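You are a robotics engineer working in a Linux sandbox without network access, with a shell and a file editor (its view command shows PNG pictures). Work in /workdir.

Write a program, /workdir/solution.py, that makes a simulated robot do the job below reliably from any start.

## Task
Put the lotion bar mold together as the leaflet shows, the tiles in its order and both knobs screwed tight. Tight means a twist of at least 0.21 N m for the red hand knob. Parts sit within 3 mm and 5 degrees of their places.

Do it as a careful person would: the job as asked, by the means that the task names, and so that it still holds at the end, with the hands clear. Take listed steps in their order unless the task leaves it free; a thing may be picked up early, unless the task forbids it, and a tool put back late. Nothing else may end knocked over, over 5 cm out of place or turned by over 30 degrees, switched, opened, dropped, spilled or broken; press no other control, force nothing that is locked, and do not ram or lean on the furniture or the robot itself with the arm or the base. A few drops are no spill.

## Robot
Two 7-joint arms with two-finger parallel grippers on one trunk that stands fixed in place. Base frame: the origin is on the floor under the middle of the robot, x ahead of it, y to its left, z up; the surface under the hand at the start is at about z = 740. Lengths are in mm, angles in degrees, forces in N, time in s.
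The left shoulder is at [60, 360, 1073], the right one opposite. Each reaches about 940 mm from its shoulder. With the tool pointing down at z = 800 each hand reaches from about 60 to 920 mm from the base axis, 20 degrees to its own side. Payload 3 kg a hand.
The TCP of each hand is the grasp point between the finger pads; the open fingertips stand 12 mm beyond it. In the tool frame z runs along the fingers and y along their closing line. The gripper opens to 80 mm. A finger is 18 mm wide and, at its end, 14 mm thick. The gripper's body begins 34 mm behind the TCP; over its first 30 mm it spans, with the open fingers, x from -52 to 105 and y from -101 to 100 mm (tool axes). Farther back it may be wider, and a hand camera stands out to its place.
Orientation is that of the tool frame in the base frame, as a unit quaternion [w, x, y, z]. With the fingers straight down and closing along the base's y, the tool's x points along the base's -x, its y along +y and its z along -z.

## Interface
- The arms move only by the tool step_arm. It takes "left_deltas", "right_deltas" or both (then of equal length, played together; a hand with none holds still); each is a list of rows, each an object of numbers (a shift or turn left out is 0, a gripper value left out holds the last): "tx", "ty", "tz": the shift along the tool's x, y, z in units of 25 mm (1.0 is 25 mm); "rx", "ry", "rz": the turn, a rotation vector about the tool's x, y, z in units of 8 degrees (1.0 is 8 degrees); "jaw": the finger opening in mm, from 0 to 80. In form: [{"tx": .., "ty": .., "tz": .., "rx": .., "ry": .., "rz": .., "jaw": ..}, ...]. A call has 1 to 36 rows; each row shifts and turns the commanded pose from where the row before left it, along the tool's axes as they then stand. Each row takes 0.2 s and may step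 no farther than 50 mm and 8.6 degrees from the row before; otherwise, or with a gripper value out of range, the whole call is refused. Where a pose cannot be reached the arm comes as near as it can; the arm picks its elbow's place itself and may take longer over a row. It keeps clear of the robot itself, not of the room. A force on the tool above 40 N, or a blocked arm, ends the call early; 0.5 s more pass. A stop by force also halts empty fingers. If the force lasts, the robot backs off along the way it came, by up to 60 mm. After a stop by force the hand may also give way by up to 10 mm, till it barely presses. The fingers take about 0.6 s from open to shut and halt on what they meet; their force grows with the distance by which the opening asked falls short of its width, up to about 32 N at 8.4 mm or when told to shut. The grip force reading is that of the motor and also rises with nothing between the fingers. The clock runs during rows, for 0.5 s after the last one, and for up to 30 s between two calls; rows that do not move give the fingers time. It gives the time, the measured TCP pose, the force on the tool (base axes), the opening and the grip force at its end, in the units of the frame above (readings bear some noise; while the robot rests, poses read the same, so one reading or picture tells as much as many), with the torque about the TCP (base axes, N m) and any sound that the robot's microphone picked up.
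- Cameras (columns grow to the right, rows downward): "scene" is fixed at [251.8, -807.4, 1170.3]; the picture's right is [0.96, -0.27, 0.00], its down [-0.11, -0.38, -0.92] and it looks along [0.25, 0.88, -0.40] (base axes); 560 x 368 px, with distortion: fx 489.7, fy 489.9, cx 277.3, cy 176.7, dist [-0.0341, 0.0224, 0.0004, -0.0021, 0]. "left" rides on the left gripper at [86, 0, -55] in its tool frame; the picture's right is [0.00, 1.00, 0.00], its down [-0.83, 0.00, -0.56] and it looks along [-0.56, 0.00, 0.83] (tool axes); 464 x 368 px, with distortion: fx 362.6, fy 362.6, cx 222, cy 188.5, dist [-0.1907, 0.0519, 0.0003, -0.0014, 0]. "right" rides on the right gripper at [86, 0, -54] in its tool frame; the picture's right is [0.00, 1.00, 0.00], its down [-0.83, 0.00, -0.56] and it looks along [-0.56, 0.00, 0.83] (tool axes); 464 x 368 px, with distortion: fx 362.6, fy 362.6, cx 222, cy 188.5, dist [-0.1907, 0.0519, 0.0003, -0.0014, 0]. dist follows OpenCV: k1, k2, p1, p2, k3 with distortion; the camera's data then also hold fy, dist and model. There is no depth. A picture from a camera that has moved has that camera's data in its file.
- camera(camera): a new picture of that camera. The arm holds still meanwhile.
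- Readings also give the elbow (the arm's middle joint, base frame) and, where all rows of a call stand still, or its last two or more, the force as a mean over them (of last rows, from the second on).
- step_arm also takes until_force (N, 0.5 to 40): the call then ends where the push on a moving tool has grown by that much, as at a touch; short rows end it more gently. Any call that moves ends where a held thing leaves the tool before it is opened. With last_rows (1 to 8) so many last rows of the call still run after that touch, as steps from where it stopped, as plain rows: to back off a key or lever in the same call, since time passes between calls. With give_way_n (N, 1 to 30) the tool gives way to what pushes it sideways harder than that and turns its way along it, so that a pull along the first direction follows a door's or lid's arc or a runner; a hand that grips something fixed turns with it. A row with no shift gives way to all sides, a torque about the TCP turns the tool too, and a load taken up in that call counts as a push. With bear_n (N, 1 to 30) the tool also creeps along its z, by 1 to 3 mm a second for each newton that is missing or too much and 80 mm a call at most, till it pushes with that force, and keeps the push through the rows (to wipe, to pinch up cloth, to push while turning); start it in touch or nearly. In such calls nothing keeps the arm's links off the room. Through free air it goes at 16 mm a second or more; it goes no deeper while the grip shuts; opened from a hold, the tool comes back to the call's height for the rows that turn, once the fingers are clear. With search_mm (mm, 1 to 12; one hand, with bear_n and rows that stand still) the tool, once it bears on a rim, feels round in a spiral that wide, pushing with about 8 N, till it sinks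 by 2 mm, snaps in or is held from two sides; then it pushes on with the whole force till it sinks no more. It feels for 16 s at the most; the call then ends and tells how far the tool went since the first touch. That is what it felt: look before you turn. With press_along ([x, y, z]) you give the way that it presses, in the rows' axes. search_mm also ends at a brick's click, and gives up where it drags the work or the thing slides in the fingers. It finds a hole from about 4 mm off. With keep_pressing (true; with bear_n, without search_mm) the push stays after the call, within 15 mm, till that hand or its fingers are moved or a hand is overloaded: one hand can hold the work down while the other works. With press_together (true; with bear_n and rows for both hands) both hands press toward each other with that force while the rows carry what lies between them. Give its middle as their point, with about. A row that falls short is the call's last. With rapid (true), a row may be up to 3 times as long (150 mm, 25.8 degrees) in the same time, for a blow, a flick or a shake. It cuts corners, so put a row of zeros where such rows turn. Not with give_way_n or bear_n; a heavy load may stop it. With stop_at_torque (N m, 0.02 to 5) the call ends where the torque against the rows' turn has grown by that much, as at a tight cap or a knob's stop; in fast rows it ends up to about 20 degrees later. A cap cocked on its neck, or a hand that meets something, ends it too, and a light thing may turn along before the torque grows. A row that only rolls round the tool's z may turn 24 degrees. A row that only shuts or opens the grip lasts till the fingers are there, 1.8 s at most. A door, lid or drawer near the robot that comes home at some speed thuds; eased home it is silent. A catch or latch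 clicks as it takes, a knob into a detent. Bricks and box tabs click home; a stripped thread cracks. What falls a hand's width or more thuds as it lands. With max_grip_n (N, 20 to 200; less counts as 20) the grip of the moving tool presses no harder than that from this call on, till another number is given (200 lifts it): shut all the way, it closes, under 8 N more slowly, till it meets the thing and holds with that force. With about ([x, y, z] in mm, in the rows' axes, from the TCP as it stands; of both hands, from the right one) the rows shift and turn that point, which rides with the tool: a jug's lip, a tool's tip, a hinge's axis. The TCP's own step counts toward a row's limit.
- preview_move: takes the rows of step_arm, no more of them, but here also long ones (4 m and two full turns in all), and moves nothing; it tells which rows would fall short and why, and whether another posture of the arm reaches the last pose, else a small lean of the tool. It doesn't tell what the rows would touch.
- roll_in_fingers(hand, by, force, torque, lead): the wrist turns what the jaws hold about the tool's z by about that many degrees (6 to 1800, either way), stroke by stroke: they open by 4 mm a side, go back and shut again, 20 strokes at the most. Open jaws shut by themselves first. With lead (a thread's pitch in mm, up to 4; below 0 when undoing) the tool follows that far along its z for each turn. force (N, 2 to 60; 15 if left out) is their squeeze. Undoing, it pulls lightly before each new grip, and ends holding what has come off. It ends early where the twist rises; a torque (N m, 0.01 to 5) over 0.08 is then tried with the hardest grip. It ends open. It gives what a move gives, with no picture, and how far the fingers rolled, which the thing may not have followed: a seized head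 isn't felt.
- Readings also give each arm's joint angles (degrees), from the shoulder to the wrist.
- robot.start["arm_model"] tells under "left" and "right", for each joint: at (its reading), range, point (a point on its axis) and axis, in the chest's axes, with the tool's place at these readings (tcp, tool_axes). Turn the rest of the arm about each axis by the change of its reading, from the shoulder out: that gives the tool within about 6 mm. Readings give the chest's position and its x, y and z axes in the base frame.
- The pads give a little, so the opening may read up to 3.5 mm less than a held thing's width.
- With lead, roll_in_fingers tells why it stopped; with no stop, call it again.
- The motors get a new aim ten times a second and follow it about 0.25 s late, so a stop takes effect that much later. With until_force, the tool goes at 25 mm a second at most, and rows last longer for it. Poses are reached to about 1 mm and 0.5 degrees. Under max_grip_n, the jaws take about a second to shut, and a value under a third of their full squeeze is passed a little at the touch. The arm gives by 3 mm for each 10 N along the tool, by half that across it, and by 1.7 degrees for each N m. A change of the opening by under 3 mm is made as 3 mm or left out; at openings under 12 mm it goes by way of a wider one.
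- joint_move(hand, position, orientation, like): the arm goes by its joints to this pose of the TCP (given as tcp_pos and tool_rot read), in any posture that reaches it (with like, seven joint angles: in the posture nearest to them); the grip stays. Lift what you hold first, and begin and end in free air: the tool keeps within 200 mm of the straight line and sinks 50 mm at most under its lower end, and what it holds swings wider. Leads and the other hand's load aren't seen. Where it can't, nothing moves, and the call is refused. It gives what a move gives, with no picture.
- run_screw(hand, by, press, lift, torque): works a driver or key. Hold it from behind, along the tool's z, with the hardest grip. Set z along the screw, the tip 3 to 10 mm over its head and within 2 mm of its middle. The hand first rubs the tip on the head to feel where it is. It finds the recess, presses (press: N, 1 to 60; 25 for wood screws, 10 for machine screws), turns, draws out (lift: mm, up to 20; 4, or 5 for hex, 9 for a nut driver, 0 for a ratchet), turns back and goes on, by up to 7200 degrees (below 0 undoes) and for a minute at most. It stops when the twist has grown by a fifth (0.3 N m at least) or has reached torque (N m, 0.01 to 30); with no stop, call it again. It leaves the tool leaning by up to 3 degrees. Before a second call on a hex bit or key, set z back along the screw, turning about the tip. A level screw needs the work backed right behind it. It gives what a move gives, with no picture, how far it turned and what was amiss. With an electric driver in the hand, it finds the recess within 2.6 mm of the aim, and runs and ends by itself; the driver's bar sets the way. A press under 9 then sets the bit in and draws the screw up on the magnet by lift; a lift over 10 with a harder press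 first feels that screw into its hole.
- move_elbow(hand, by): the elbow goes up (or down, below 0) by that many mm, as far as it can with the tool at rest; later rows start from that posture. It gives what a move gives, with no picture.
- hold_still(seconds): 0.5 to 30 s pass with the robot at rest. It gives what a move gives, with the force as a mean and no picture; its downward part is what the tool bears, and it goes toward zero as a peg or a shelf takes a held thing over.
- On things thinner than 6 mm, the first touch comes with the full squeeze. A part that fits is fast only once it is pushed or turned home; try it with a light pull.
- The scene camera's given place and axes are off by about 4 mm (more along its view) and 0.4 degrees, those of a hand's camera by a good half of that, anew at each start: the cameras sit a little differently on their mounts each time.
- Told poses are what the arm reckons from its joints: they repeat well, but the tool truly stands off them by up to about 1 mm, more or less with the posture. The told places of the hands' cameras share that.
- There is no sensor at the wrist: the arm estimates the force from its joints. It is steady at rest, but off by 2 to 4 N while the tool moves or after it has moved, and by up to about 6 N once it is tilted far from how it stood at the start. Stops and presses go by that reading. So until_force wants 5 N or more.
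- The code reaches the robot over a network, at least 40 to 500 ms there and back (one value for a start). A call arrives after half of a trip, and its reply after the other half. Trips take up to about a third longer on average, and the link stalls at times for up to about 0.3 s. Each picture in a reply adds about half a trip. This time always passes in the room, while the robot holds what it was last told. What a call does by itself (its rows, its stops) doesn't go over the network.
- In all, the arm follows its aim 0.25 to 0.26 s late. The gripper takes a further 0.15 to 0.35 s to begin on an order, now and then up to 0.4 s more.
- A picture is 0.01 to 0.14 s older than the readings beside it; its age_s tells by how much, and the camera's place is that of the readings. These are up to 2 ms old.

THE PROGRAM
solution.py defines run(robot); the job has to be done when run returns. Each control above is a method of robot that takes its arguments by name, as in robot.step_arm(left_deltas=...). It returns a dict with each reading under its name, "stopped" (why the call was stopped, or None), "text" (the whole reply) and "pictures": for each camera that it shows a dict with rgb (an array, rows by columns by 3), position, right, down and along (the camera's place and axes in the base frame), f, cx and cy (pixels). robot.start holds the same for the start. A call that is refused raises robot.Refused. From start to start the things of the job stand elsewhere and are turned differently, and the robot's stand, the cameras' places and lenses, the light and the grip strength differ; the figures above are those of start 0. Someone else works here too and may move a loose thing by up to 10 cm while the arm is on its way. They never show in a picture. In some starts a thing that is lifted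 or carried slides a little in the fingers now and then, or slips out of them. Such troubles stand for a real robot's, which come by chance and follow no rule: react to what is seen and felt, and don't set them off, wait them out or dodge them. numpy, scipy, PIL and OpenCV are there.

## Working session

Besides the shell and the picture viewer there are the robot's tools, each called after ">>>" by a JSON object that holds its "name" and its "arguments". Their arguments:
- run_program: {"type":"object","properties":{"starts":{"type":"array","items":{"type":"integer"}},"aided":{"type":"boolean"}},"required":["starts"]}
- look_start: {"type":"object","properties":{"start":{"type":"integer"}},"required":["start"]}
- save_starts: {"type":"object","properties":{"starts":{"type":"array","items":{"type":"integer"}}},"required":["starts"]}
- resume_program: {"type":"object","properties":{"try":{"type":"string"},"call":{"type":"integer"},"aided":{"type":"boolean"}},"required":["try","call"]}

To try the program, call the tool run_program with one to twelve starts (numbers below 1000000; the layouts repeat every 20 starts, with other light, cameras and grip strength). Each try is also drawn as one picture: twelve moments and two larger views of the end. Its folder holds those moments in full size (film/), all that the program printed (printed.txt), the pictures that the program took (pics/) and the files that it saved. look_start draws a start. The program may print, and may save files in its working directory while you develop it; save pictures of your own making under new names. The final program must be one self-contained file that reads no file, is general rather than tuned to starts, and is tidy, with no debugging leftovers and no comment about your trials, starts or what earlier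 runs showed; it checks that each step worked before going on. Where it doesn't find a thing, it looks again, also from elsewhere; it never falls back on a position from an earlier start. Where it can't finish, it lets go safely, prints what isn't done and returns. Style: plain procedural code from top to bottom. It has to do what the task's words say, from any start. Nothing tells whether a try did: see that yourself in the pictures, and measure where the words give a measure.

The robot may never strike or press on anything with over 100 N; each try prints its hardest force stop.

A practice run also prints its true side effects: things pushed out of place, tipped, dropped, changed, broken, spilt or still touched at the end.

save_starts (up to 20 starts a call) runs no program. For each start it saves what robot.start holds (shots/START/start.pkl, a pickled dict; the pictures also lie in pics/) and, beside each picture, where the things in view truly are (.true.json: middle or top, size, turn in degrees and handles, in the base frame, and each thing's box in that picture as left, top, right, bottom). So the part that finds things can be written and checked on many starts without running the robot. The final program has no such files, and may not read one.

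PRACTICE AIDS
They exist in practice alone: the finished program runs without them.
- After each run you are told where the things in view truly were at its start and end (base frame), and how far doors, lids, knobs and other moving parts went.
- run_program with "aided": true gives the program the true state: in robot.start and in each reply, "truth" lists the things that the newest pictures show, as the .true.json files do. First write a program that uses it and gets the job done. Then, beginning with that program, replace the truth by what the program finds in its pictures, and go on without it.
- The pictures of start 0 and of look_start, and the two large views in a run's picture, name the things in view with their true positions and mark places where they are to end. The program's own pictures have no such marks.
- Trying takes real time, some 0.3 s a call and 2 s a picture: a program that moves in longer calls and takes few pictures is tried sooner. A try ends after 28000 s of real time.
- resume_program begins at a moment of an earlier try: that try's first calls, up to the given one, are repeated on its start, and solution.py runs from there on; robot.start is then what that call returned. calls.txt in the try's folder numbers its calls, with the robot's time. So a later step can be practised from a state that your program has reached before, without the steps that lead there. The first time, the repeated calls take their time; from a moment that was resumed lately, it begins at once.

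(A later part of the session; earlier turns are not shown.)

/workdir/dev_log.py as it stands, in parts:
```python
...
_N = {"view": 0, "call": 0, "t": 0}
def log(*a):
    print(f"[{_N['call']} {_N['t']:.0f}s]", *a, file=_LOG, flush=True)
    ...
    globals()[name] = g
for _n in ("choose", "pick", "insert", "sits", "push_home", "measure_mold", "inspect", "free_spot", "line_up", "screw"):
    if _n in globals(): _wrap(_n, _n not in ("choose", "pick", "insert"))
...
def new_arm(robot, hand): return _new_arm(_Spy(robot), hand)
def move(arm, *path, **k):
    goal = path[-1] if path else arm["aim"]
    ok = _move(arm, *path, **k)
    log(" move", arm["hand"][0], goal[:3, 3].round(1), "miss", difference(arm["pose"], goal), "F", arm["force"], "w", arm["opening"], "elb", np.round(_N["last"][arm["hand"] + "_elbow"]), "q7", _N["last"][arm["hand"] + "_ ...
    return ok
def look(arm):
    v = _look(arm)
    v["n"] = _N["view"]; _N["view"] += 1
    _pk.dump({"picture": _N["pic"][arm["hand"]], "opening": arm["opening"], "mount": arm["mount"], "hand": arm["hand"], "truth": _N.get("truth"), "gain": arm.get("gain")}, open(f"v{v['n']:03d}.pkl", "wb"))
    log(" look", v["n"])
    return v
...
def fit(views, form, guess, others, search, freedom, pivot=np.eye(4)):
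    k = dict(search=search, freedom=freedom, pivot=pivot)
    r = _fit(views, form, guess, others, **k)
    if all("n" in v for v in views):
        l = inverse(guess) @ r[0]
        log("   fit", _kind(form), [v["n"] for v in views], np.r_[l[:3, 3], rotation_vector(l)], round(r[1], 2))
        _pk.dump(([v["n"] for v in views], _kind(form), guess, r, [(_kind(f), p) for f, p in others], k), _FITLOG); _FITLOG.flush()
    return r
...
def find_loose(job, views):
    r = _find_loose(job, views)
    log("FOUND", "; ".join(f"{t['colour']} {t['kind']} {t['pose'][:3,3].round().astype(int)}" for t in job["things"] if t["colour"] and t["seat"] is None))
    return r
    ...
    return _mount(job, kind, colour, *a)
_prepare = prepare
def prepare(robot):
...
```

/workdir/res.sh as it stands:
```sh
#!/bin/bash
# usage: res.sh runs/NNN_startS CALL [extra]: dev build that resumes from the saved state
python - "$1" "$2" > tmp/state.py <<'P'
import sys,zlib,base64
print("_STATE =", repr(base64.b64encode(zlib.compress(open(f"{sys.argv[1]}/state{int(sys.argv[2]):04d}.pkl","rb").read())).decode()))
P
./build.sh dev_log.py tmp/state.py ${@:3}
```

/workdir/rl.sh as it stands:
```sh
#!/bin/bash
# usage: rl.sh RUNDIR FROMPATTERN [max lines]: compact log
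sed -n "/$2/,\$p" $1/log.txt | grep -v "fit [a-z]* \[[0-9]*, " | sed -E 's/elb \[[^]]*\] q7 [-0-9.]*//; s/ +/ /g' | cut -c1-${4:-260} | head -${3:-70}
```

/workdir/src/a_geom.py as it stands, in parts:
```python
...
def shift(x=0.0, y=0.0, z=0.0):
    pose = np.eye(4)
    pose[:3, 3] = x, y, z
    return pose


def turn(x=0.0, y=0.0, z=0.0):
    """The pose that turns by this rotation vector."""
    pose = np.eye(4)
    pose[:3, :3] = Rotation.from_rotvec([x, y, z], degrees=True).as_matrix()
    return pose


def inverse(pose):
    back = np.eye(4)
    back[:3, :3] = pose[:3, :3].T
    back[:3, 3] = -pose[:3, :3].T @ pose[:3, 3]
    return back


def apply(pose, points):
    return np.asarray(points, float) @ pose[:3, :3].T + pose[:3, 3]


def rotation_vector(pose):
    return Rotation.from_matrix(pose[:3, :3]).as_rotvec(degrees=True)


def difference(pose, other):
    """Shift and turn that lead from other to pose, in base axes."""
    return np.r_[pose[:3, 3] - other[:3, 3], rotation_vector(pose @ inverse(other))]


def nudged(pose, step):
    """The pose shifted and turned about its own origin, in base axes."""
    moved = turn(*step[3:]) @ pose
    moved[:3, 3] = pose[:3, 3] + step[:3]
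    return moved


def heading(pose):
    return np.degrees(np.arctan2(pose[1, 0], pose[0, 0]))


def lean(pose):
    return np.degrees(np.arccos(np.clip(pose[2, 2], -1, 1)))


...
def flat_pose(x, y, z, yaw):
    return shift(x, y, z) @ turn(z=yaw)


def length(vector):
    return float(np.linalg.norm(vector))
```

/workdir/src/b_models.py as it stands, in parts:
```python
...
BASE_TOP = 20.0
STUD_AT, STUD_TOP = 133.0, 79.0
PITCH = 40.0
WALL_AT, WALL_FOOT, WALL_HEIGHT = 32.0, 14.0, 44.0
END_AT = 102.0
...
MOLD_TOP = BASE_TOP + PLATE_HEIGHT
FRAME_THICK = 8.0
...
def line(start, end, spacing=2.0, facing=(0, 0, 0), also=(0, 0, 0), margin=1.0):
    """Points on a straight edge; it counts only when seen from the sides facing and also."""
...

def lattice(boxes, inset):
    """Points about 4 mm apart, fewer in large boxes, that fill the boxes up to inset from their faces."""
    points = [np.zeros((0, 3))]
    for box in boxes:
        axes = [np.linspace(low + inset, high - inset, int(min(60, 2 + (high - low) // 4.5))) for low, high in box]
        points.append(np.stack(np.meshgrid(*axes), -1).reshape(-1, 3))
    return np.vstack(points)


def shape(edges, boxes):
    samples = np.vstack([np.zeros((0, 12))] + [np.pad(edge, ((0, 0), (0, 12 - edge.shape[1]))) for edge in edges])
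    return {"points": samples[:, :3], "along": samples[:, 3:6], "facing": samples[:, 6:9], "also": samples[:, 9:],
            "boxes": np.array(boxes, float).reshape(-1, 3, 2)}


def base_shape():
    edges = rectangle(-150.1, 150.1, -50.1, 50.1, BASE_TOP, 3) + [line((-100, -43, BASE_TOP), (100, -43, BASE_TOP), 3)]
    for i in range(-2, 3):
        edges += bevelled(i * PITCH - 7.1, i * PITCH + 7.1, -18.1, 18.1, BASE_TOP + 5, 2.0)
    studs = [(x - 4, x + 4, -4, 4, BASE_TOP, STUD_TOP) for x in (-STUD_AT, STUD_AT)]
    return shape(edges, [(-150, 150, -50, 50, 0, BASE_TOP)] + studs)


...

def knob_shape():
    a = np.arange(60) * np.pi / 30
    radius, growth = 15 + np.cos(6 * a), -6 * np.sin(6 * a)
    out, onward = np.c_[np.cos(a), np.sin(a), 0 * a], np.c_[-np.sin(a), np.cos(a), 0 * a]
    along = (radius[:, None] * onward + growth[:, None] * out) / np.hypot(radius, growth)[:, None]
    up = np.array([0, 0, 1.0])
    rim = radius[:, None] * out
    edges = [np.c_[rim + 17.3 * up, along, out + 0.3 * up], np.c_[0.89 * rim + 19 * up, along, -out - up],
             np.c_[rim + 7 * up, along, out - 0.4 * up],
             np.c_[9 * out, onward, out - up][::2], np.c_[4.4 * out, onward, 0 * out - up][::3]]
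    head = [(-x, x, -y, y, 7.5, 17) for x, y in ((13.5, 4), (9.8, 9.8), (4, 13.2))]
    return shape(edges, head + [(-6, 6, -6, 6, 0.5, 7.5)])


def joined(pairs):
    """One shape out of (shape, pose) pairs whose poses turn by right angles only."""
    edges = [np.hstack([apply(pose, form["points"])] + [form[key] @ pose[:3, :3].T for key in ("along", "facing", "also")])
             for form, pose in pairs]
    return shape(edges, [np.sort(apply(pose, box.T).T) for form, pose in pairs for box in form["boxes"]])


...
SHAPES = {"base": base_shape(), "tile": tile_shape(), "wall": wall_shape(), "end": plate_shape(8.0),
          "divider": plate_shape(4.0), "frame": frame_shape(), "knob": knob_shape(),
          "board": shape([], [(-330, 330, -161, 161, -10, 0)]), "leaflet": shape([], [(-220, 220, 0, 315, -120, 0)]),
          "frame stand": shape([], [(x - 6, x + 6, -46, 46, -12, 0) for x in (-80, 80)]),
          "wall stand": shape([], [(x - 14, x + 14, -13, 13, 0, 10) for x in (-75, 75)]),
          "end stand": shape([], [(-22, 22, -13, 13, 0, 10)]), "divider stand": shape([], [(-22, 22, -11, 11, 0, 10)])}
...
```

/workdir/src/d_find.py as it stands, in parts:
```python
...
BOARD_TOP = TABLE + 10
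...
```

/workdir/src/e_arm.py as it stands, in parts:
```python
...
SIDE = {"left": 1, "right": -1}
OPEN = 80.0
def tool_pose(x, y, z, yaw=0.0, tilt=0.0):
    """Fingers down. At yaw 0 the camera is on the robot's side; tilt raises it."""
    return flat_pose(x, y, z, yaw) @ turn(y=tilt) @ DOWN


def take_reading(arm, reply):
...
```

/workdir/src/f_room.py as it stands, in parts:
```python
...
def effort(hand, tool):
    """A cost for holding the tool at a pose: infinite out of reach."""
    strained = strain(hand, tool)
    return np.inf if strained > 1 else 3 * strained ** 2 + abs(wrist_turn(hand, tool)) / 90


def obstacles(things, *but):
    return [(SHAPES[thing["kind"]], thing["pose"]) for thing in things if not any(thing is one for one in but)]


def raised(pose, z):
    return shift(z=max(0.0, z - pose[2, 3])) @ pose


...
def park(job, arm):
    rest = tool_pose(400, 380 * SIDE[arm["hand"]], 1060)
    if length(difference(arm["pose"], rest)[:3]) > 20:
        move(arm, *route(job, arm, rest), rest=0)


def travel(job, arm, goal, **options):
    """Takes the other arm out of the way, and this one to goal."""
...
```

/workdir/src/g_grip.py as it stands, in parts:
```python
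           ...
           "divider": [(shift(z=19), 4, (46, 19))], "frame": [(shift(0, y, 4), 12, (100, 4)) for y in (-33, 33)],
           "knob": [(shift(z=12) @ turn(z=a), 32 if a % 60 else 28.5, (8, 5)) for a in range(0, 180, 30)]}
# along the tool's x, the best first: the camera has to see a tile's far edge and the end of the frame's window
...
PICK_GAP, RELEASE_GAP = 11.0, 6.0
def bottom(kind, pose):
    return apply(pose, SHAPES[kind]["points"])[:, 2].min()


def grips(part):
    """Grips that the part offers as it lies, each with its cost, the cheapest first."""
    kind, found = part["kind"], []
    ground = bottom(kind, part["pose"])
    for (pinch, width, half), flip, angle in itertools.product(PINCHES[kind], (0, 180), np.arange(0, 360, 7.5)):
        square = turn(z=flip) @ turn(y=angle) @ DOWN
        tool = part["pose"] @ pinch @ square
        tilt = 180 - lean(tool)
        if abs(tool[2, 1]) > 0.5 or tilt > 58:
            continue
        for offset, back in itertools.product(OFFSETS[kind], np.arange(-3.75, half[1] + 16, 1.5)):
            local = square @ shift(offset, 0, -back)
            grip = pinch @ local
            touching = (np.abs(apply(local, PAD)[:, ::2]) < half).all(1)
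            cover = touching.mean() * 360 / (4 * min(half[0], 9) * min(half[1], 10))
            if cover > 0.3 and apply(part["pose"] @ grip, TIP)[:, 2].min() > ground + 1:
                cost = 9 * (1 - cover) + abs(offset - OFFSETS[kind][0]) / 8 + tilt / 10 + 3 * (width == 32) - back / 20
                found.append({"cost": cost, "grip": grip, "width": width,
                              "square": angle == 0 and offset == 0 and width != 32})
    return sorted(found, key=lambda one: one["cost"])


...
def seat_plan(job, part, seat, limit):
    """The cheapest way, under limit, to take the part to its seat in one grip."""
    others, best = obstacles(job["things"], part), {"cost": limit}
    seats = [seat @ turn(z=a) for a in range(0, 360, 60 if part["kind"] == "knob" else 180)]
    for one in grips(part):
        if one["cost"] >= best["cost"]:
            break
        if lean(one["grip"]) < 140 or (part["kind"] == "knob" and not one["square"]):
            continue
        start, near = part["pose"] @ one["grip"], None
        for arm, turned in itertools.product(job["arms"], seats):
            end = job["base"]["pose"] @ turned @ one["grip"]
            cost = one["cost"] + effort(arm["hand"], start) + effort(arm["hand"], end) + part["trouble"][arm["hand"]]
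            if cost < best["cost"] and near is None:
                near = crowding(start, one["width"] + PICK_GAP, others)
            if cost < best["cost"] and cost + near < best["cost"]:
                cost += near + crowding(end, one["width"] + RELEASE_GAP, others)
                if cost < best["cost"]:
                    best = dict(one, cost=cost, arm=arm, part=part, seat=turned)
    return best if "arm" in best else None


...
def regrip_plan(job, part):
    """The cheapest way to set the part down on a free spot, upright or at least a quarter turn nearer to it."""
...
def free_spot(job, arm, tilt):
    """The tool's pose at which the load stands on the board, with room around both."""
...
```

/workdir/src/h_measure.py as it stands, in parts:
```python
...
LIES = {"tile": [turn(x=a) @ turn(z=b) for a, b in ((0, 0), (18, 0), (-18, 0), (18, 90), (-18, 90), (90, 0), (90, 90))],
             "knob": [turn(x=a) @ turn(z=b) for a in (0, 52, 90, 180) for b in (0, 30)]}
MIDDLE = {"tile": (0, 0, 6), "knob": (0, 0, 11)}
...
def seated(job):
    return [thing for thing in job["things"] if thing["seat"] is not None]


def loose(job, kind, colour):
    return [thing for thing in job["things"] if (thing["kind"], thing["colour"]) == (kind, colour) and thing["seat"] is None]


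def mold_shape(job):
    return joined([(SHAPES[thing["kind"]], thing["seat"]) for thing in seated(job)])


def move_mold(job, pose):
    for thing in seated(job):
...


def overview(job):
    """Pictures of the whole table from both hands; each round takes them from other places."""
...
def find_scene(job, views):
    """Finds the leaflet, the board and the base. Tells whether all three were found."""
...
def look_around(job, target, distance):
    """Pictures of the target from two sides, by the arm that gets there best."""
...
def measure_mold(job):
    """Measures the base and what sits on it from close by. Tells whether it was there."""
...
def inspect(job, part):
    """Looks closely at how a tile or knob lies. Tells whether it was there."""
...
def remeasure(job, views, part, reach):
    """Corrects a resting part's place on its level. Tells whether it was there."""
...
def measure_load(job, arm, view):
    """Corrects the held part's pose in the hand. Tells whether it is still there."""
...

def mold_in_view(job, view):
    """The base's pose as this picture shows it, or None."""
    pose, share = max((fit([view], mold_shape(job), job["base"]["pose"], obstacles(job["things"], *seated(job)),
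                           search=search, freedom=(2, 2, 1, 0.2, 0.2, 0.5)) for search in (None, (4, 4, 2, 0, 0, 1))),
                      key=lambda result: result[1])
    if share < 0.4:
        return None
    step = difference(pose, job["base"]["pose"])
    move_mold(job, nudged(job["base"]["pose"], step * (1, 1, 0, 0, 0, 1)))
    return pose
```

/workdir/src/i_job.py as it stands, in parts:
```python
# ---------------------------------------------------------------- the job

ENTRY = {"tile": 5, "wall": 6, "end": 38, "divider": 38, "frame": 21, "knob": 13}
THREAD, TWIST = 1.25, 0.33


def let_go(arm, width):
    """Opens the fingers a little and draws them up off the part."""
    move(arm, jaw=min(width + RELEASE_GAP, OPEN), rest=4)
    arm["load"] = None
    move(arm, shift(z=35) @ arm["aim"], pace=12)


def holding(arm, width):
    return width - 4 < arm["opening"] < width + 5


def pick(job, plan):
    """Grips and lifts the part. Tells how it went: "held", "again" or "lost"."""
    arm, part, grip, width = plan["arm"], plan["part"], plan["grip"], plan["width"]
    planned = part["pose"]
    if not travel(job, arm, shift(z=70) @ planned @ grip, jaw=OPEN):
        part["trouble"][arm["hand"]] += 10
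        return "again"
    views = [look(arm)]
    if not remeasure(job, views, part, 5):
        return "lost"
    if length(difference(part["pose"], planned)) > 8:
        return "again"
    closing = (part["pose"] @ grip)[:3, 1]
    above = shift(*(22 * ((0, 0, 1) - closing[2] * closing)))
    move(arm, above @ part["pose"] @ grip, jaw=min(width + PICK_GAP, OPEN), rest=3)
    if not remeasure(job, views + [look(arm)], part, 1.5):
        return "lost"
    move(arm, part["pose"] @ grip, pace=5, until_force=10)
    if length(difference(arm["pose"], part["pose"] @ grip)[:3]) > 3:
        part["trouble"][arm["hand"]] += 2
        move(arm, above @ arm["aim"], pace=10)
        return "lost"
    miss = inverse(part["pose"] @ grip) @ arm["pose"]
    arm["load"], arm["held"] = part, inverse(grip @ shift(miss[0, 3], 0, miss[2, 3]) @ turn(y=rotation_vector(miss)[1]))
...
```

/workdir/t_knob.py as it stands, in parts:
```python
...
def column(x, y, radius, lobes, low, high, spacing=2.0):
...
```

View /workdir/tmp/a.png

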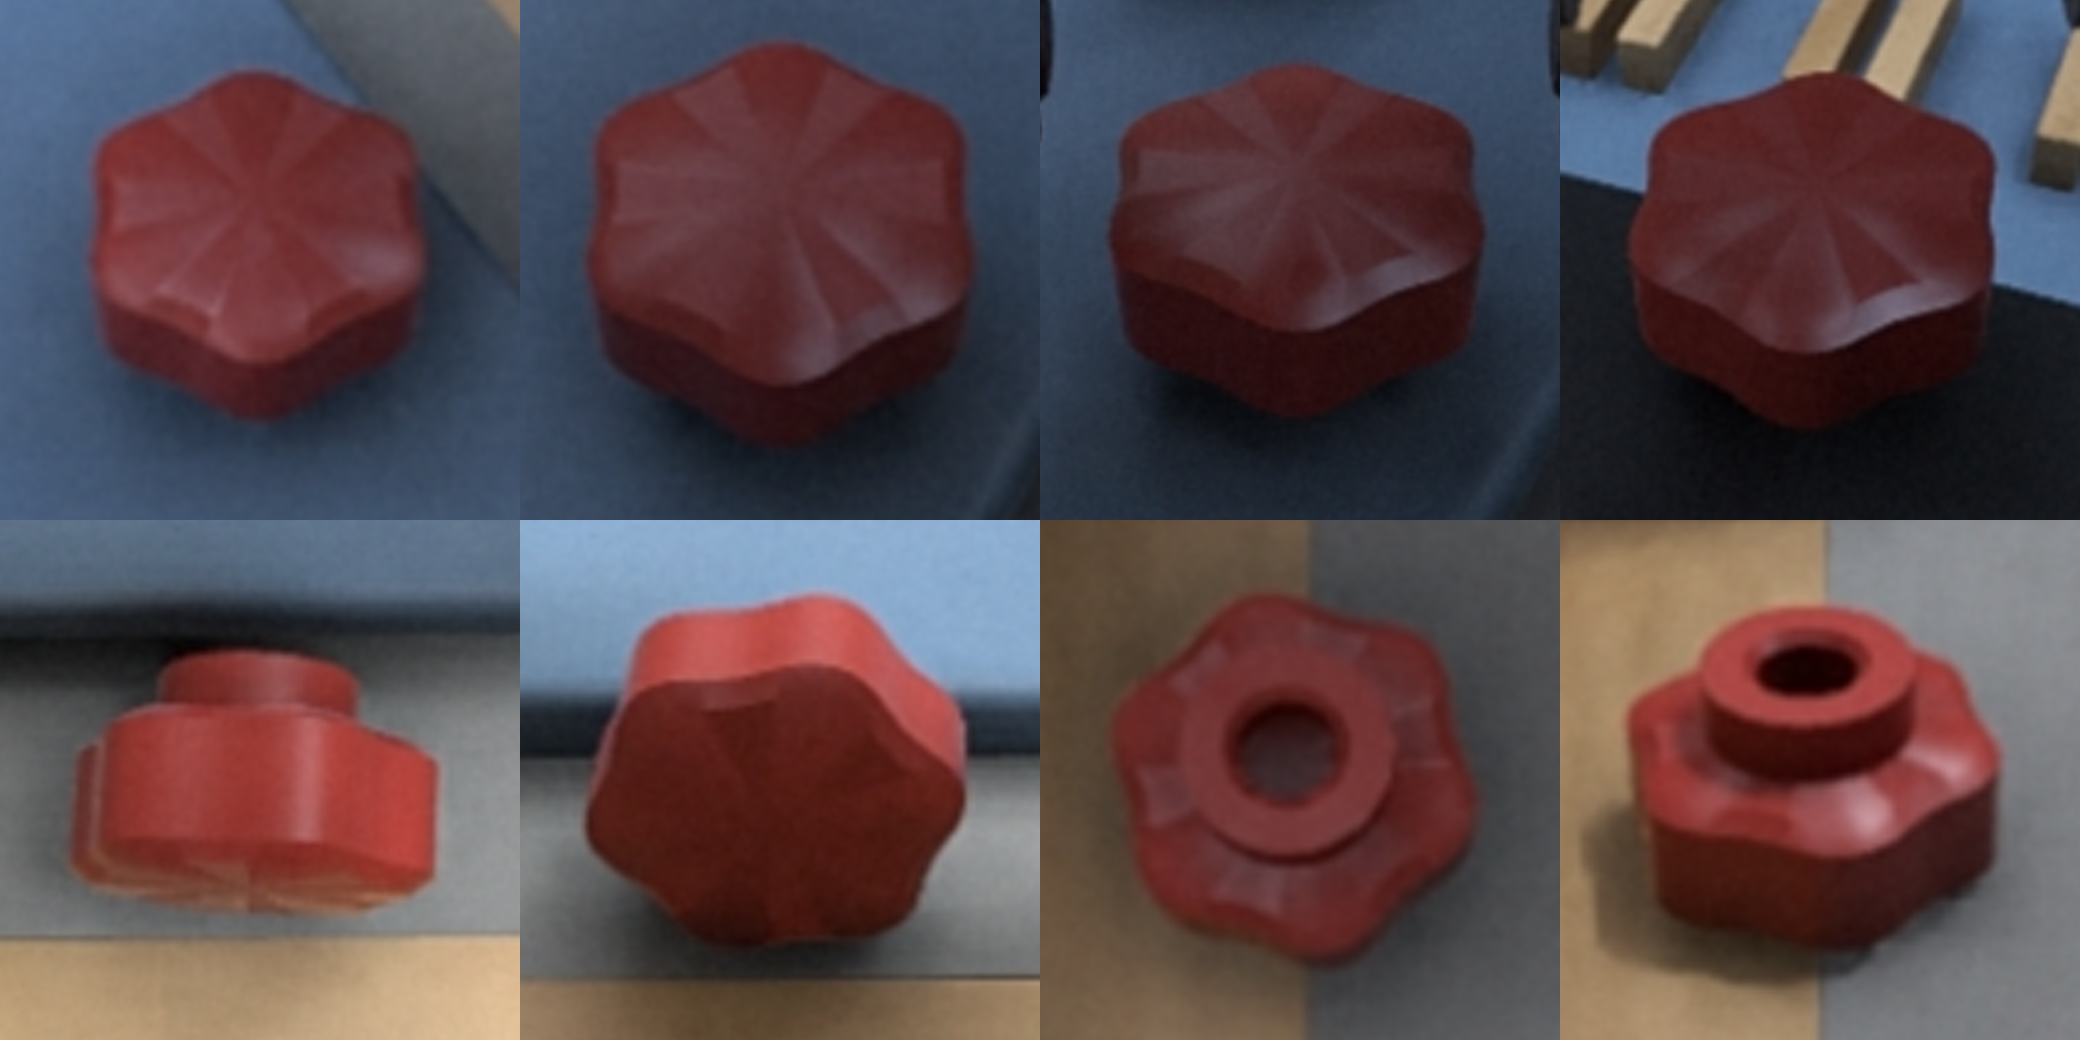

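```bash
cd /workdir && python - <<'E'
import re
def sub(f,a,b,n=1):
    s=open(f).read(); assert s.count(a)>=1,(f,a); open(f,'w').write(s.replace(a,b) if n==0 else s.replace(a,b,n))
def cut(f,start,end,new):
    s=open(f).read(); i=s.index(start); j=s.index(end,i) if end else len(s); open(f,'w').write(s[:i]+new+s[j:])
B='src/b_models.py'
sub(B,'''def lattice(''','''def column(x, radius, lobes, low, high):
    """The upright outlines, the lower rim and the upper rim of a round body with six lobes of that size."""
    a, up = np.arange(60) * np.pi / 30, np.array([0, 0, 1.0])
    rim = (radius + lobes * np.cos(6 * a))[:, None] * np.c_[np.cos(a), np.sin(a), 0 * a] + (x, 0, 0)
    along = np.roll(rim, -1, 0) - np.roll(rim, 1, 0)
    along /= np.linalg.norm(along, axis=1)[:, None]
    out = np.cross(along, up)
    sides = [line(point + low * up, point + high * up, 2.0, side * before, -side * after) for side in (-1, 1)
             for point, before, after in zip(rim, out + np.roll(out, 1, 0), out + np.roll(out, -1, 0))]
    rims = [[np.c_[rim + z * up, along, out], np.c_[rim + z * up, along, way + 0.4 * out, -out]]
            for z, way in ((low, -up), (high, up))]
    return sides, *rims


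def lattice(''')
cut(B,'def knob_shape','def joined','''def knob_shape():
    boss, foot, _ = column(0, 8.9, 0, 0, 6)
    edges = sum(column(0, 15.45, 0.88, 7.4, 17.4), []) + boss + [rim[::2] for rim in foot]
    head = [(-x, x, -y, y, 7.7, 17.1) for x, y in ((14.2, 4), (12, 8), (7.8, 11.8), (3, 13.9))]
    return shape(edges, head + [(-6.2, 6.2, -6.2, 6.2, 0.3, 7.7)])


''')
sub(B,'''    studs = [(x - 4, x + 4, -4, 4, BASE_TOP, STUD_TOP) for x in (-STUD_AT, STUD_AT)]
    return shape(edges, [(-150, 150, -50, 50, 0, BASE_TOP)] + studs)''','''    boxes = [(-150, 150, -50, 50, 0, BASE_TOP)]
    for x in (-STUD_AT, STUD_AT):
        edges += column(x, 4, 0, MOLD_TOP, STUD_TOP - 1)[0]
        boxes += [(x - a, x + a, -b, b, BASE_TOP, STUD_TOP) for a, b in ((3.5, 1.9), (1.9, 3.5))]
    return shape(edges, boxes)''')
sub(B,'''    """One shape out of (shape, pose) pairs whose poses turn by right angles only."""''','''    """One shape out of (shape, pose) pairs."""''')
sub(B,'''    return shape(edges, [np.sort(apply(pose, box.T).T) for form, pose in pairs for box in form["boxes"]])''',
'''    corners = [apply(pose, list(itertools.product(*box))) for form, pose in pairs for box in form["boxes"]]
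    return shape(edges, [np.c_[points.min(0), points.max(0)] for points in corners])''')
G='src/g_grip.py'
sub(G,'32 if a % 60 else 28.5','32')
sub(G,' + 3 * (width == 32)','')
sub(G,'''                found.append({"cost": cost, "grip": grip, "width": width,
                              "square": angle == 0 and offset == 0 and width != 32})''','''                found.append({"cost": cost, "grip": grip, "width": width, "square": angle == 0 and offset == 0})''')
sub(G,'60 if part["kind"] == "knob"','30 if part["kind"] == "knob"')
H='src/h_measure.py'
sub(H,'''             "knob": [turn''','''        "knob": [turn''')
cut('src/i_job.py','# ----',None,'''# ---------------------------------------------------------------- the job

ENTRY = {"tile": 5, "wall": 6, "end": 38, "divider": 38, "frame": 21, "knob": 13}
KNOB_SEATS = [shift(u, 0, MOLD_TOP + FRAME_THICK) for u in (STUD_AT, -STUD_AT)]
THREAD, SNUG, TIGHT = 1.25, 0.08, 0.33


def let_go(arm, width):
    """Opens the fingers a little and draws them up off the part."""
    move(arm, jaw=min(max(width + RELEASE_GAP, arm["opening"]), OPEN), rest=4)
    arm["load"] = None
    move(arm, shift(z=35) @ arm["aim"], pace=12)


def holding(arm, width):
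    return width - min(4, width / 2) < arm["opening"] < width + 5


def pick(job, plan):
    """Grips and lifts the part. Tells how it went: "held", "again" or "lost"."""
    arm, part, grip, width = plan["arm"], plan["part"], plan["grip"], plan["width"]
    planned = part["pose"]
    if not travel(job, arm, shift(z=70) @ planned @ grip, jaw=OPEN):
        part["trouble"][arm["hand"]] += 10
        return "again"
    views = [look(arm)]
    if not remeasure(job, views, part, 5):
        return "lost"
    if length(difference(part["pose"], planned)) > 8:
        return "again"
    closing = (part["pose"] @ grip)[:3, 1]
    above = shift(*(22 * ((0, 0, 1) - closing[2] * closing)))
    move(arm, above @ part["pose"] @ grip, jaw=min(width + PICK_GAP, OPEN), rest=3)
    if not remeasure(job, views + [look(arm)], part, 1.5):
        return "lost"
    move(arm, part["pose"] @ grip, pace=5, until_force=10)
    if length(difference(arm["pose"], part["pose"] @ grip)[:3]) > 3:
        part["trouble"][arm["hand"]] += 2
        move(arm, above @ arm["aim"], pace=10)
        return "lost"
    miss = inverse(part["pose"] @ grip) @ arm["pose"]
    arm["load"], arm["held"] = part, inverse(grip @ shift(miss[0, 3], 0, miss[2, 3]) @ turn(y=rotation_vector(miss)[1]))
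    move(arm, jaw=0, rest=4)
    if not holding(arm, width):
        let_go(arm, max(width, arm["opening"]))
        return "lost"
    move(arm, shift(z=25) @ arm["aim"], pace=8)
    return "held"


def set_down(job, arm, tilt, width):
    """Sets the load down on a free spot of the board."""
    part = arm["load"]
    goal = free_spot(job, arm, tilt)
    travel(job, arm, shift(z=20) @ goal)
    if holding(arm, width) and measure_load(job, arm, look(arm)):
        goal = shift(z=BOARD_TOP - 1 - bottom(part["kind"], goal @ arm["held"])) @ goal
        move(arm, goal, pace=4, until_force=7)
    part["pose"], part["inspected"] = arm["pose"] @ arm["held"], False
    let_go(arm, width + 6)


def line_up(job, arm, seat, width):
    """Brings the load over its seat. Gives the tool's pose with the load seated, or None."""
    mold, entry = job["base"]["pose"], ENTRY[arm["load"]["kind"]]
    if arm["stopped"] is None:
        travel(job, arm, shift(z=entry + 12) @ mold @ seat @ inverse(arm["held"]))
    for _ in range(3):
        view = look(arm)
        if not (holding(arm, width) and measure_load(job, arm, view)):
            return None
        mold = mold_in_view(job, view)
        if mold is None:
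            return None
        goal = mold @ seat @ inverse(arm["held"])
        error = difference(goal, view["tool"])
        if length(error[:2]) < 2.5 and length(error[3:]) < 2:
            break
        move(arm, shift(z=entry + 9) @ goal, pace=6)
    return goal


def push_home(arm, goal, entry):
    """Lowers the load into its seat. Gives how far short it stays."""
    move(arm, shift(z=entry + 3) @ goal, pace=5)
    move(arm, shift(z=-2) @ goal, pace=3, until_force=8, rest=0)
    return arm["pose"][2, 3] - goal[2, 3]


def roll(arm, angle, twist):
    """Turns the knob between the fingers by up to that angle. Tells whether it took the twist."""
    reply = arm["robot"].roll_in_fingers(hand=arm["hand"], by=float(angle), lead=THREAD, torque=twist)
    take_reading(arm, reply)
    arm["aim"] = arm["pose"]
    return "twist" in (reply["stopped"] or "")


def misfit(job, arm, part, seat):
    """Looks at a part that should be in its seat. Gives its pose in the seat's frame, or None."""
    view = look(arm)
    part["pose"] = job["base"]["pose"] @ seat
    mold = mold_in_view(job, view, part)
    if mold is None:
        return None
    guesses = [shift(z=3) @ turn(z=a) for a in (-20, 0, 20)] if part["kind"] == "knob" else [np.eye(4)]
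    pose, share = max((fit([view], SHAPES[part["kind"]], mold @ seat @ guess, obstacles(job["things"], part), search,
                           freedom=(2, 2, 3, 2, 2, 8 if part["kind"] == "knob" else 2))
                       for guess in guesses for search in (None, (4, 4, 8, 0, 0, 0))), key=lambda result: result[1])
    part["pose"] = pose
    return inverse(mold @ seat) @ pose if share > 0.45 else None


def sits(job, arm, part, seat):
    """Looks whether the part is in its seat; a knob need only be on its stud."""
    off = misfit(job, arm, part, seat)
    if off is None or lean(off) > 3.5:
        return False
    if part["kind"] == "knob" and length(off[:2, 3]) < 3 and off[2, 3] < 9:
        part["seat"] = seat @ flat_pose(0, 0, off[2, 3], heading(off))
    elif length(off[:3, 3]) < 2.2 and abs(heading(off)) < 3.5:
        part["seat"] = seat @ shift(*off[:2, 3])
    return part["seat"] is not None


def insert(job, plan):
    """Puts the load into its seat. Tells whether it sits there."""
    arm, part, seat, width = plan["arm"], plan["part"], plan["seat"], plan["width"]
    entry = ENTRY[part["kind"]]
    for _ in range(3):
        goal = line_up(job, arm, seat, width)
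        if goal is None:
            part["pose"] = arm["pose"] @ arm["held"]
            if holding(arm, width):
                raise RuntimeError("held, not seen")
            arm["load"] = None
            return False
        if push_home(arm, goal, entry) < (10 if part["kind"] == "knob" else max(2.0, entry - 15)):
            break
        move(arm, shift(z=entry + 12) @ goal, pace=6)
    if part["kind"] == "knob":
        roll(arm, 360, SNUG)
    let_go(arm, width)
    return sits(job, arm, part, seat)


def choose(job, parts, seat):
    """The best plan for any of the parts: straight to the seat, else by way of a free spot."""
    best = None
    for part in parts:
        best = seat_plan(job, part, seat, best["cost"] if best else 25) or best
    if parts[0]["kind"] in MIDDLE and (best is None or best["cost"] > 9):
        plans = filter(None, [best] + [regrip_plan(job, part) for part in parts])
        best = min(plans, key=lambda plan: plan["cost"] + 6 * (plan["seat"] is None), default=None)
    return best


def search_for(job, part):
    """Looks for a part near where it was last, and failing that all over the table."""
    part["pose"] = shift(z=BOARD_TOP - bottom(part["kind"], part["pose"])) @ part["pose"]
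    if part["kind"] not in MIDDLE:
        look_around(job, part["pose"][:3, 3], 280)
    if part["kind"] not in MIDDLE or not inspect(job, part):
        find_loose(job, overview(job))


def mount(job, kind, colour, seat):
    """Gets a part of this kind into the seat. Tells whether it did."""
    for _ in range(8):
        parts = loose(job, kind, colour)
        if not parts or not all(part["inspected"] or inspect(job, part) for part in parts):
            if job["rounds"] > 3:
                break
            find_loose(job, overview(job))
            continue
        plan = choose(job, parts, seat)
        if plan is None:
            break
        outcome = pick(job, plan)
        if outcome == "held" and plan["seat"] is None:
            set_down(job, plan["arm"], plan["tilt"], plan["width"])
        elif outcome == "held" and insert(job, plan):
            return True
        elif outcome != "again":
            search_for(job, plan["part"])
    return False


def turn_knob(job, knob, gap, twist):
    """Screws a knob down to that gap over the frame, or till it takes the twist. Tells whether it got there."""
    seat = min(KNOB_SEATS, key=lambda one: length(one[:3, 3] - knob["seat"][:3, 3]))
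    taken = False
    for _ in range(8):
        tools = [tool_pose(*apply(knob["pose"], (0, 0, 16)), yaw) for yaw in range(0, 360, 15)]
        arm, tool = min(itertools.product(job["arms"], tools), key=lambda pair: effort(pair[0]["hand"], pair[1]))
        travel(job, arm, shift(z=35) @ tool, jaw=48)
        if not sits(job, arm, knob, seat):
            return False
        height = knob["seat"][2, 3] - seat[2, 3]
        if taken or height < gap + 0.7:
            return height < max(gap, 0) + 1.5
        tool[:3, 3] = apply(knob["pose"], (0, 0, 16))
        move(arm, tool, pace=6, until_force=10)
        taken = roll(arm, min(900, 360 * (height - gap) / THREAD), twist)
        let_go(arm, 32)
    return False


def tighten(job):
    """Tightens the knobs by turns, since one alone would lever the frame up."""
    first, second = [thing for thing in seated(job) if thing["kind"] == "knob"]
    return all(turn_knob(job, *turning) for turning in ((first, 1, SNUG), (second, -4, SNUG), (first, -4, TIGHT),
                                                        (second, -4, TIGHT)))


def steps(order):
    """The leaflet's steps: a name, the part's kind and colour, and its seat on the base."""
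    return ([(f"{colour} tile", "tile", colour, flat_pose(PITCH * (i - 2), 0, BASE_TOP, 90)) for i, colour in enumerate(order)]
            + [("wall", "wall", "pale", shift(0, v, WALL_FOOT)) for v in (WALL_AT, -WALL_AT)]
            + [("end", "end", "teal", flat_pose(u, 0, BASE_TOP, 90)) for u in (END_AT, -END_AT)]
            + [("divider", "divider", "pale", flat_pose(PITCH * u, 0, BASE_TOP, 90)) for u in (1.5, 0.5, -0.5, -1.5)]
            + [("clamp frame", "frame", "dark", shift(z=MOLD_TOP))] + [("knob", "knob", "red", seat) for seat in KNOB_SEATS])


def prepare(robot):
    job = {"arms": [new_arm(robot, hand) for hand in SIDE], "things": [], "rounds": 0}
    views = overview(job)
    find_scene(job, views)
    measure_mold(job)
    find_loose(job, views)
    return job


def run(robot):
    job = prepare(robot)
    try:
        for name, kind, colour, seat in steps(job["order"])[len(seated(job)) - 1:]:
            if not mount(job, kind, colour, seat):
                raise RuntimeError("gave up")
        name = "tightening"
        if not tighten(job):
            raise RuntimeError("gave up")
    except RuntimeError as error:
        print("Not done:", name, error)
        arm = min(job["arms"], key=lambda arm: arm["pose"][2, 3])
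        move(arm, raised(arm["aim"], 950)); look(arm); arm["load"] = None
        travel(job, arm, tool_pose(560, 100, 1080, 0, 20)); look(arm)
    for arm in job["arms"]:
        park(job, arm)
''')
sub(H,'''def mold_shape(job):
    return joined([(SHAPES[thing["kind"]], thing["seat"]) for thing in seated(job)])''','''def mold_shape(job, but=None):
    return joined([(SHAPES[thing["kind"]], thing["seat"]) for thing in seated(job) if thing is not but])''')
cut(H,'def mold_in_view',None,'''def mold_in_view(job, view, but=None):
    """The base's pose as this picture shows it, or None."""
    form, others = mold_shape(job, but), obstacles(job["things"], *(thing for thing in seated(job) if thing is not but))
    pose, share = max((fit([view], form, job["base"]["pose"], others, search, freedom=(2, 2, 1, 0.2, 0.2, 0.5))
                       for search in (None, (5, 5, 2, 0, 0, 1))), key=lambda result: result[1])
    if share < 0.4:
        return None
    step = difference(pose, job["base"]["pose"])
    move_mold(job, nudged(job["base"]["pose"], step * (1, 1, 0, 0, 0, 1)))
    return pose


''')
sub('dev_log.py','"line_up", "screw")','"line_up", "misfit", "turn_knob", "search_for", "set_down")')
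sub('dev_log.py','''_prepare = prepare''','''_tighten = tighten
def tighten(job):
    state = dict(job, arms=[{k: v for k, v in arm.items() if k != "robot"} for arm in job["arms"]])
    _pk.dump((_N["call"], state), open(f"state{_N['call']:04d}.pkl", "wb"))
    log("MOUNT tighten")
    return _tighten(job)
_prepare = prepare''')
E
cat runs/014_start5/calls.txt | sed -n 252,256p; ./res.sh runs/014_start5 253 && python -c "import solution" && rm -f log.txt fits.pkl
```

```text
252 453.0 s step_arm
253 453.2 s camera
254 457.3 s step_arm
255 461.4 s step_arm
256 461.6 s camera
```

>>> {"name": "resume_program", "arguments": {"try": "014_start5", "call": 253}}

```text
start 5: the program ran to its end; ended at 628 s after 37 calls; force stops 0; side effects: none; picture: runs/015_start5/film.png
truly, at the start (base frame, mm): mold base middle [510.0, 61.0, 790.0], turned -88.0 degrees; honeycomb tile middle [480.0, 282.0, 756.0], turned -11.0 degrees; flower tile middle [615.0, 468.0, 746.0], turned 99.0 degrees; leaf tile middle [635.0, 262.0, 756.0], turned 180.0 degrees; star tile middle [483.0, 452.0, 746.0], turned -139.0 degrees; stripe tile middle [380.0, 346.0, 756.0], turned 70.0 degrees; long mold wall middle [372.0, 58.0, 772.0], turned -88.0 degrees; long mold wall middle [418.0, 59.0, 772.0], turned -88.0 degrees; mold end middle [627.0, -180.0, 769.0], turned 2.0 degrees; mold divider middle [584.0, -182.0, 769.0], turned 2.0 degrees; mold divider middle [541.0, -183.0, 769.0], turned 2.0 degrees; mold divider middle [498.0, -184.0, 769.0], turned 2.0 degrees; mold divider middle [455.0, -185.0, 769.0], turned 2.0 degrees; mold end middle [412.0, -186.0, 769.0], turned 2.0 degrees; clamp frame middle [624.0, 65.0, 766.0], turned -88.0 degrees;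 red hand knob middle [414.0, 210.0, 760.0], turned -88.0 degrees
truly, at the end (base frame, mm): mold base middle [510.0, 61.0, 790.0], turned -89.0 degrees; honeycomb tile middle [508.0, 141.0, 776.0], turned -88.0 degrees; flower tile middle [509.0, 101.0, 776.0], turned 91.0 degrees; leaf tile middle [510.0, 61.0, 776.0], turned 92.0 degrees; star tile middle [511.0, 21.0, 776.0], turned 91.0 degrees; stripe tile middle [512.0, -19.0, 776.0], turned 91.0 degrees; long mold wall middle [477.0, 61.0, 786.0], turned -89.0 degrees; long mold wall middle [541.0, 62.0, 786.0], turned -89.0 degrees; mold end middle [507.0, 163.0, 789.0], turned 91.0 degrees; mold divider middle [510.0, 41.0, 789.0], turned 91.0 degrees; mold divider middle [509.0, 81.0, 789.0], turned -89.0 degrees; mold divider middle [511.0, 1.0, 789.0], turned -89.0 degrees; mold divider middle [508.0, 121.0, 789.0], turned 91.0 degrees; mold end middle [512.0, -41.0, 789.0], turned -89.0 degrees; clamp frame middle [510.0, 61.0, 812.0], turned -89.0 degrees; red hand knob middle [414.0, 210.0, 760.0], turned -88.0 degrees
Not done: knob gave up
```

```bash
cd /workdir && ./rl.sh runs/015_start5 MOUNT 90 250
```

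```text
[253 0s] MOUNT knob red
[254 457s] move r [ 400. -380. 1060.] miss [ 0.44 0.17 -0.5 0.11 0.11 0. ] F [-1.1 -2.1 1.4] w 18.2 {'rest': 0} 
[255 461s] move l [382.8 290.2 869.7] miss [-0.44 -0.1 -0.34 0.3 0.17 -0.1 ] F [1.3 0.3 1.1] w 80.0 {'jaw': 80.0} 
[256 461s] look 0
[257 464s] move l [350.3 285.9 869.7] miss [ 0.62 0.57 -0.84 0. 0. 0.23] F [ 1.1 1.1 -0.6] w 80.0 {'jaw': 80.0} 
[258 464s] look 1
[258 464s] INSPECT red knob <[369.7 267.7 750.2] h1.3 l0.0> -> True (1.7s)
[259 469s] move l [432.9 228.1 870. ] miss [ 0.45 0.53 0.54 -0.26 0.02 -0.33] F [-0.2 1.7 -0.6] w 80.0 {'jaw': 80.0} 
[260 469s] look 2
[261 472s] move l [400.4 232.4 870. ] miss [-0.29 -0.35 -0.06 -0.07 -0.36 0.1 ] F [ 1.6 1.5 -1.2] w 80.0 {'jaw': 80.0} 
[262 472s] look 3
[262 472s] INSPECT red knob <[414.2 210.2 750.2] h62.2 l0.0> -> True (1.7s)
[262 472s] CHOOSE -> PLAN red knob <[369.7 267.7 750.2] h1.3 l0.0> left cost 1.5 grip <[-0. 0. 15.8] h120.0 l180.0> w32 tilt None seat <[133. 0. 66.] h60.0 l0.0> (0.5s)
[263 476s] move l [369.7 267.7 835.9] miss [-0.26 -0. 1.16 0.37 0.19 0.08] F [ 2.2 -0.8 0.6] w 80.0 {'jaw': 80.0} 
[264 476s] look 4
[264 476s] fit knob [4] [-0.02 0.08 0.07 -0. -0. 0.31] 0.99
[265 478s] move l [369.7 267.8 788. ] miss [-0.14 0.01 -0.31 -0.1 0.06 0.28] F [ 0.7 -0.7 0.8] w 43.0 {'jaw': 43.0, 'rest': 3} 
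[266 478s] look 5
[267 481s] move l [369.8 267.9 766.3] miss [-0.33 0.37 -0.35 -0.09 0.06 0.31] F [ 1. -0.6 0. ] w 43.0 {'pace': 5, 'until_force': 10} 
[268 483s] move l [369.6 268. 766.1] miss [ 0.04 -0.32 -0.18 -0.05 0.03 -0.1 ] F [ 0.9 -0.9 -1.2] w 31.3 {'jaw': 0, 'rest': 4} 
[269 484s] move l [369.6 267.9 791. ] miss [-0.28 -0.16 -0.29 -0.02 0.01 -0.05] F [ 0.6 -0.5 -1.8] w 31.3 {'pace': 8} 
[269 484s] PICK -> held (0.3s)
[270 488s] move l [514.1 -70.4 858.2] miss [-0.37 -0.02 -0.58 -0.01 -0.1 -0.12] F [-0.8 1.1 0.4] w 31.3 {} 
[271 488s] look 6
[271 488s] fit knob [6] [-0.11 0.2 -0.25 -0.02 -0.01 0. ] 0.74
[271 488s] fit knob [6] [-0.1 0.19 -0.27 -0.11 -0.07 0. ] 0.75
[271 488s] fit mold [6] [ 0.26 0.05 -0.07 -0.01 0.02 0.01] 0.48
[271 488s] fit mold [6] [ 0.39 0.54 -1.08 0. 0.07 -0.09] 0.53
[271 488s] LINE_UP left <[133. 0. 66.] h60.0 l0.0> 32 -> <[514.5 -71.1 832.2] h91.5 l179.8> (0.7s)
[272 491s] move l [514.5 -71.1 848.2] miss [-0.52 -0.52 0.22 -0.1 -0.1 -0.03] F [-0.8 1. 1.5] w 31.3 {'pace': 5} 
[273 492s] move l [514.5 -71.1 830.2] miss [-0.32 -0.72 8.82 -0.1 -0.1 -0.03] F [ 0. -0.4 2. ] w 31.3 {'pace': 3, 'until_force': 8, 'rest': 0} NOT
[273 492s] PUSH_HOME left <[514.5 -71.1 832.2] h91.5 l179.8> 13 -> 6.82 (0.0s)
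[274 516s] REPLY roll_in_fingers {'hand': 'left', 'by': 360.0, 'lead': 1.25, 'torque': 0.08} | fingers rolled: 360.0 / strokes: 3
[275 518s] move l [513.3 -71.8 837.6] miss [0. 0. 0.1 0. 0. 0. ] F [-0.4 -0.5 -0.4] w 48.5 {'jaw': 48.5, 'rest': 4} 
[276 520s] move l [513.3 -71.8 872.7] miss [-0.3 0. 0.45 -0.16 -0. -0. ] F [ 2.4 0. -1. ] w 48.5 {'pace': 12} 
[277 520s] look 7
[277 520s] fit mold [7] [ 0.84 -0.16 -0.11 -0. 0.02 -0.09] 0.41
[277 520s] fit mold [7] [ 0.94 -0.35 -1.03 -0.01 0.03 -0.15] 0.62
[277 520s] fit knob [7] [-0.21 -0.07 -0. 0.01 -0.02 0.53] 0.3
[277 520s] fit knob [7] [-0.27 0.37 1.17 -0.03 -0.08 0.14] 0.22
[277 520s] fit knob [7] [-0.37 -0.17 0.11 0.03 -0.05 -0.73] 0.21
[277 520s] fit knob [7] [-0.57 -0.17 3.43 0.24 -0.04 0.22] 0.93
[277 520s] fit knob [7] [-0.38 0.05 0.1 -0.02 -0.1 0.84] 0.23
[277 520s] fit knob [7] [-0.96 0.37 0.79 -0.2 -0.24 0.13] 0.23
[277 520s] MISFIT left red knob <[513.2 -72.1 823.1] h-28.4 l0.5> <[133. 0. 66.] h60.0 l0.0> -> <[-0.6 -0.2 6.4] h0.2 l0.2> (1.2s)
[277 520s] SITS left red knob <[513.2 -72.1 823.1] h-28.4 l0.5> <[133. 0. 66.] h60.0 l0.0> -> True (1.2s)
[277 520s] INSERT -> True (1.9s)
[277 520s] MOUNT knob red
[277 520s] CHOOSE -> PLAN red knob <[414.2 210.2 750.2] h62.2 l0.0> left cost 1.7 grip <[ 0. 0.7 17.2] h90.0 l172.5> w32 tilt -7.5 seat None (1.3s)
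[278 524s] REPLY step_arm {} | left hand out of reach, approached as far as the arm can: row 4 (row 4: joint 7 at its end (1 is at the shoulder); short by 9.0 mm and 4.0 degrees)
[278 524s] move l [413.6 210.6 837.4] miss [ 78.97 -219.23 27.78 -2.88 7.32 93.32] F [ 0.2 1. -0.4] w 79.6 {'jaw': 80.0} NOT
[278 524s] PICK -> again (0.0s)
[278 524s] CHOOSE -> PLAN red knob <[414.2 210.2 750.2] h62.2 l0.0> left cost 11.7 grip <[ 0. 0.7 17.2] h90.0 l172.5> w32 tilt -7.5 seat None (12.5s)
[279 538s] REPLY step_arm {} | left hand out of reach, approached as far as the arm can: row 1 (row 1: joint 7 at its end (1 is at the shoulder); short by 20.0 mm and 8.0 degrees)
[279 538s] move l [413.6 210.6 837.4] miss [ 78.67 -219.73 27.68 -2.88 7.32 93.32] F [ 0.9 0.8 -0.6] w 79.6 {'jaw': 80.0} NOT
[279 538s] PICK -> again (0.0s)
[279 538s] CHOOSE -> PLAN red knob <[414.2 210.2 750.2] h62.2 l0.0> left cost 21.7 grip <[ 0. 0.7 17.2] h90.0 l172.5> w32 tilt -7.5 seat None (13.2s)
[280 552s] REPLY step_arm {} | left hand out of reach, approached as far as the arm can: row 1 (row 1: joint 7 at its end (1 is at the shoulder); short by 20.0 mm and 8.0 degrees)
[280 552s] move l [413.6 210.6 837.4] miss [ 78.67 -219.73 27.68 -2.88 7.32 93.32] F [ 0.8 0.8 -0.5] w 79.6 {'jaw': 80.0} NOT
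[280 552s] PICK -> again (0.0s)
[280 552s] CHOOSE -> PLAN red knob <[414.2 210.2 750.2] h62.2 l0.0> left cost 31.7 grip <[ 0. 0.7 17.2] h90.0 l172.5> w32 tilt -7.5 seat None (13.3s)
[281 566s] REPLY step_arm {} | left hand out of reach, approached as far as the arm can: row 1 (row 1: joint 7 at its end (1 is at the shoulder); short by 20.0 mm and 8.0 degrees)
[281 566s] move l [413.6 210.6 837.4] miss [ 78.67 -219.73 27.68 -2.88 7.32 93.32] F [ 0.8 0.8 -0.5] w 79.6 {'jaw': 80.0} NOT
[281 566s] PICK -> again (0.0s)
[281 566s] CHOOSE -> PLAN red knob <[414.2 210.2 750.2] h62.2 l0.0> left cost 41.7 grip <[ 0. 0.7 17.2] h90.0 l172.5> w32 tilt -7.5 seat None (13.7s)
[282 581s] REPLY step_arm {} | left hand out of reach, approached as far as the arm can: row 1 (row 1: joint 7 at its end (1 is at the shoulder); short by 20.0 mm and 8.0 degrees)
[282 581s] move l [413.6 210.6 837.4] miss [ 78.67 -219.73 27.68 -2.88 7.32 93.32] F [ 0.8 0.8 -0.5] w 79.6 {'jaw': 80.0} NOT
[282 581s] PICK -> again (0.0s)
[282 581s] CHOOSE -> PLAN red knob <[414.2 210.2 750.2] h62.2 l0.0> left cost 51.7 grip <[ 0. 0.7 17.2] h90.0 l172.5> w32 tilt -7.5 seat None (13.3s)
[283 595s] REPLY step_arm {} | left hand out of reach, approached as far as the arm can: row 1 (row 1: joint 7 at its end (1 is at the shoulder); short by 20.0 mm and 8.0 degrees)
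[283 595s] move l [413.6 210.6 837.4] miss [ 78.67 -219.73 27.68 -2.88 7.32 93.32] F [ 0.9 0.8 -0.4] w 79.6 {'jaw': 80.0} NOT
[283 595s] PICK -> again (0.0s)
[283 595s] CHOOSE -> PLAN red knob <[414.2 210.2 750.2] h62.2 l0.0> left cost 61.7 grip <[ 0. 0.7 17.2] h90.0 l172.5> w32 tilt -7.5 seat None (13.4s)
[284 609s] REPLY step_arm {} | left hand out of reach, approached as far as the arm can: row 1 (row 1: joint 7 at its end (1 is at the shoulder); short by 20.0 mm and 8.0 degrees)
[284 609s] move l [413.6 210.6 837.4] miss [ 78.67 -219.73 27.68 -2.88 7.32 93.32] F [ 0.8 0.9 -0.5] w 79.6 {'jaw': 80.0} NOT
[284 609s] PICK -> again (0.0s)
[284 609s] CHOOSE -> PLAN red knob <[414.2 210.2 750.2] h62.2 l0.0> left cost 71.7 grip <[ 0. 0.7 17.2] h90.0 l172.5> w32 tilt -7.5 seat None (13.4s)
[285 624s] REPLY step_arm {} | left hand out of reach, approached as far as the arm can: row 1 (row 1: joint 7 at its end (1 is at the shoulder); short by 20.0 mm and 8.0 degrees)
[285 624s] move l [413.6 210.6 837.4] miss [ 78.67 -219.73 27.68 -2.88 7.32 93.32] F [ 0.8 0.9 -0.5] w 79.6 {'jaw': 80.0} NOT
[285 624s] PICK -> again (0.0s)
[286 625s] move l [492.2 -9.2 950. ] miss [0. 0.2 0.3 0.03 0.16 0. ] F [ 1.5 -0.1 -2.6] w 79.6 {} 
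[287 625s] look 8
[288 626s] REPLY step_arm {} | left hand out of reach, approached as far as the arm can: row 1 (row 1: joint 2, 7 at its end (1 is at the shoulder); short by 17.0 mm and 6.0 degrees)
[288 626s] move l [ 560. 100. 1080.] miss [ -67.26 -108.78 -129.3 11.46 -18.36 64.98] F [ 0.5 -0.2 1.3] w 79.6 {} NOT
[289 626s] look 9
[290 628s] REPLY step_arm {} | left hand out of reach, approached as far as the arm can: row 1 (row 1: joint 2, 7 at its end (1 is at the shoulder); short by 32.0 mm and 5.0 degrees)
[290 628s] move l [ 400. 380. 1060.] miss [ 90.74 -385.68 -108.9 -0.12 -0.6 65.09] F [ 1. -1.1 -1.2] w 79.6 {'rest': 0} NOT
```

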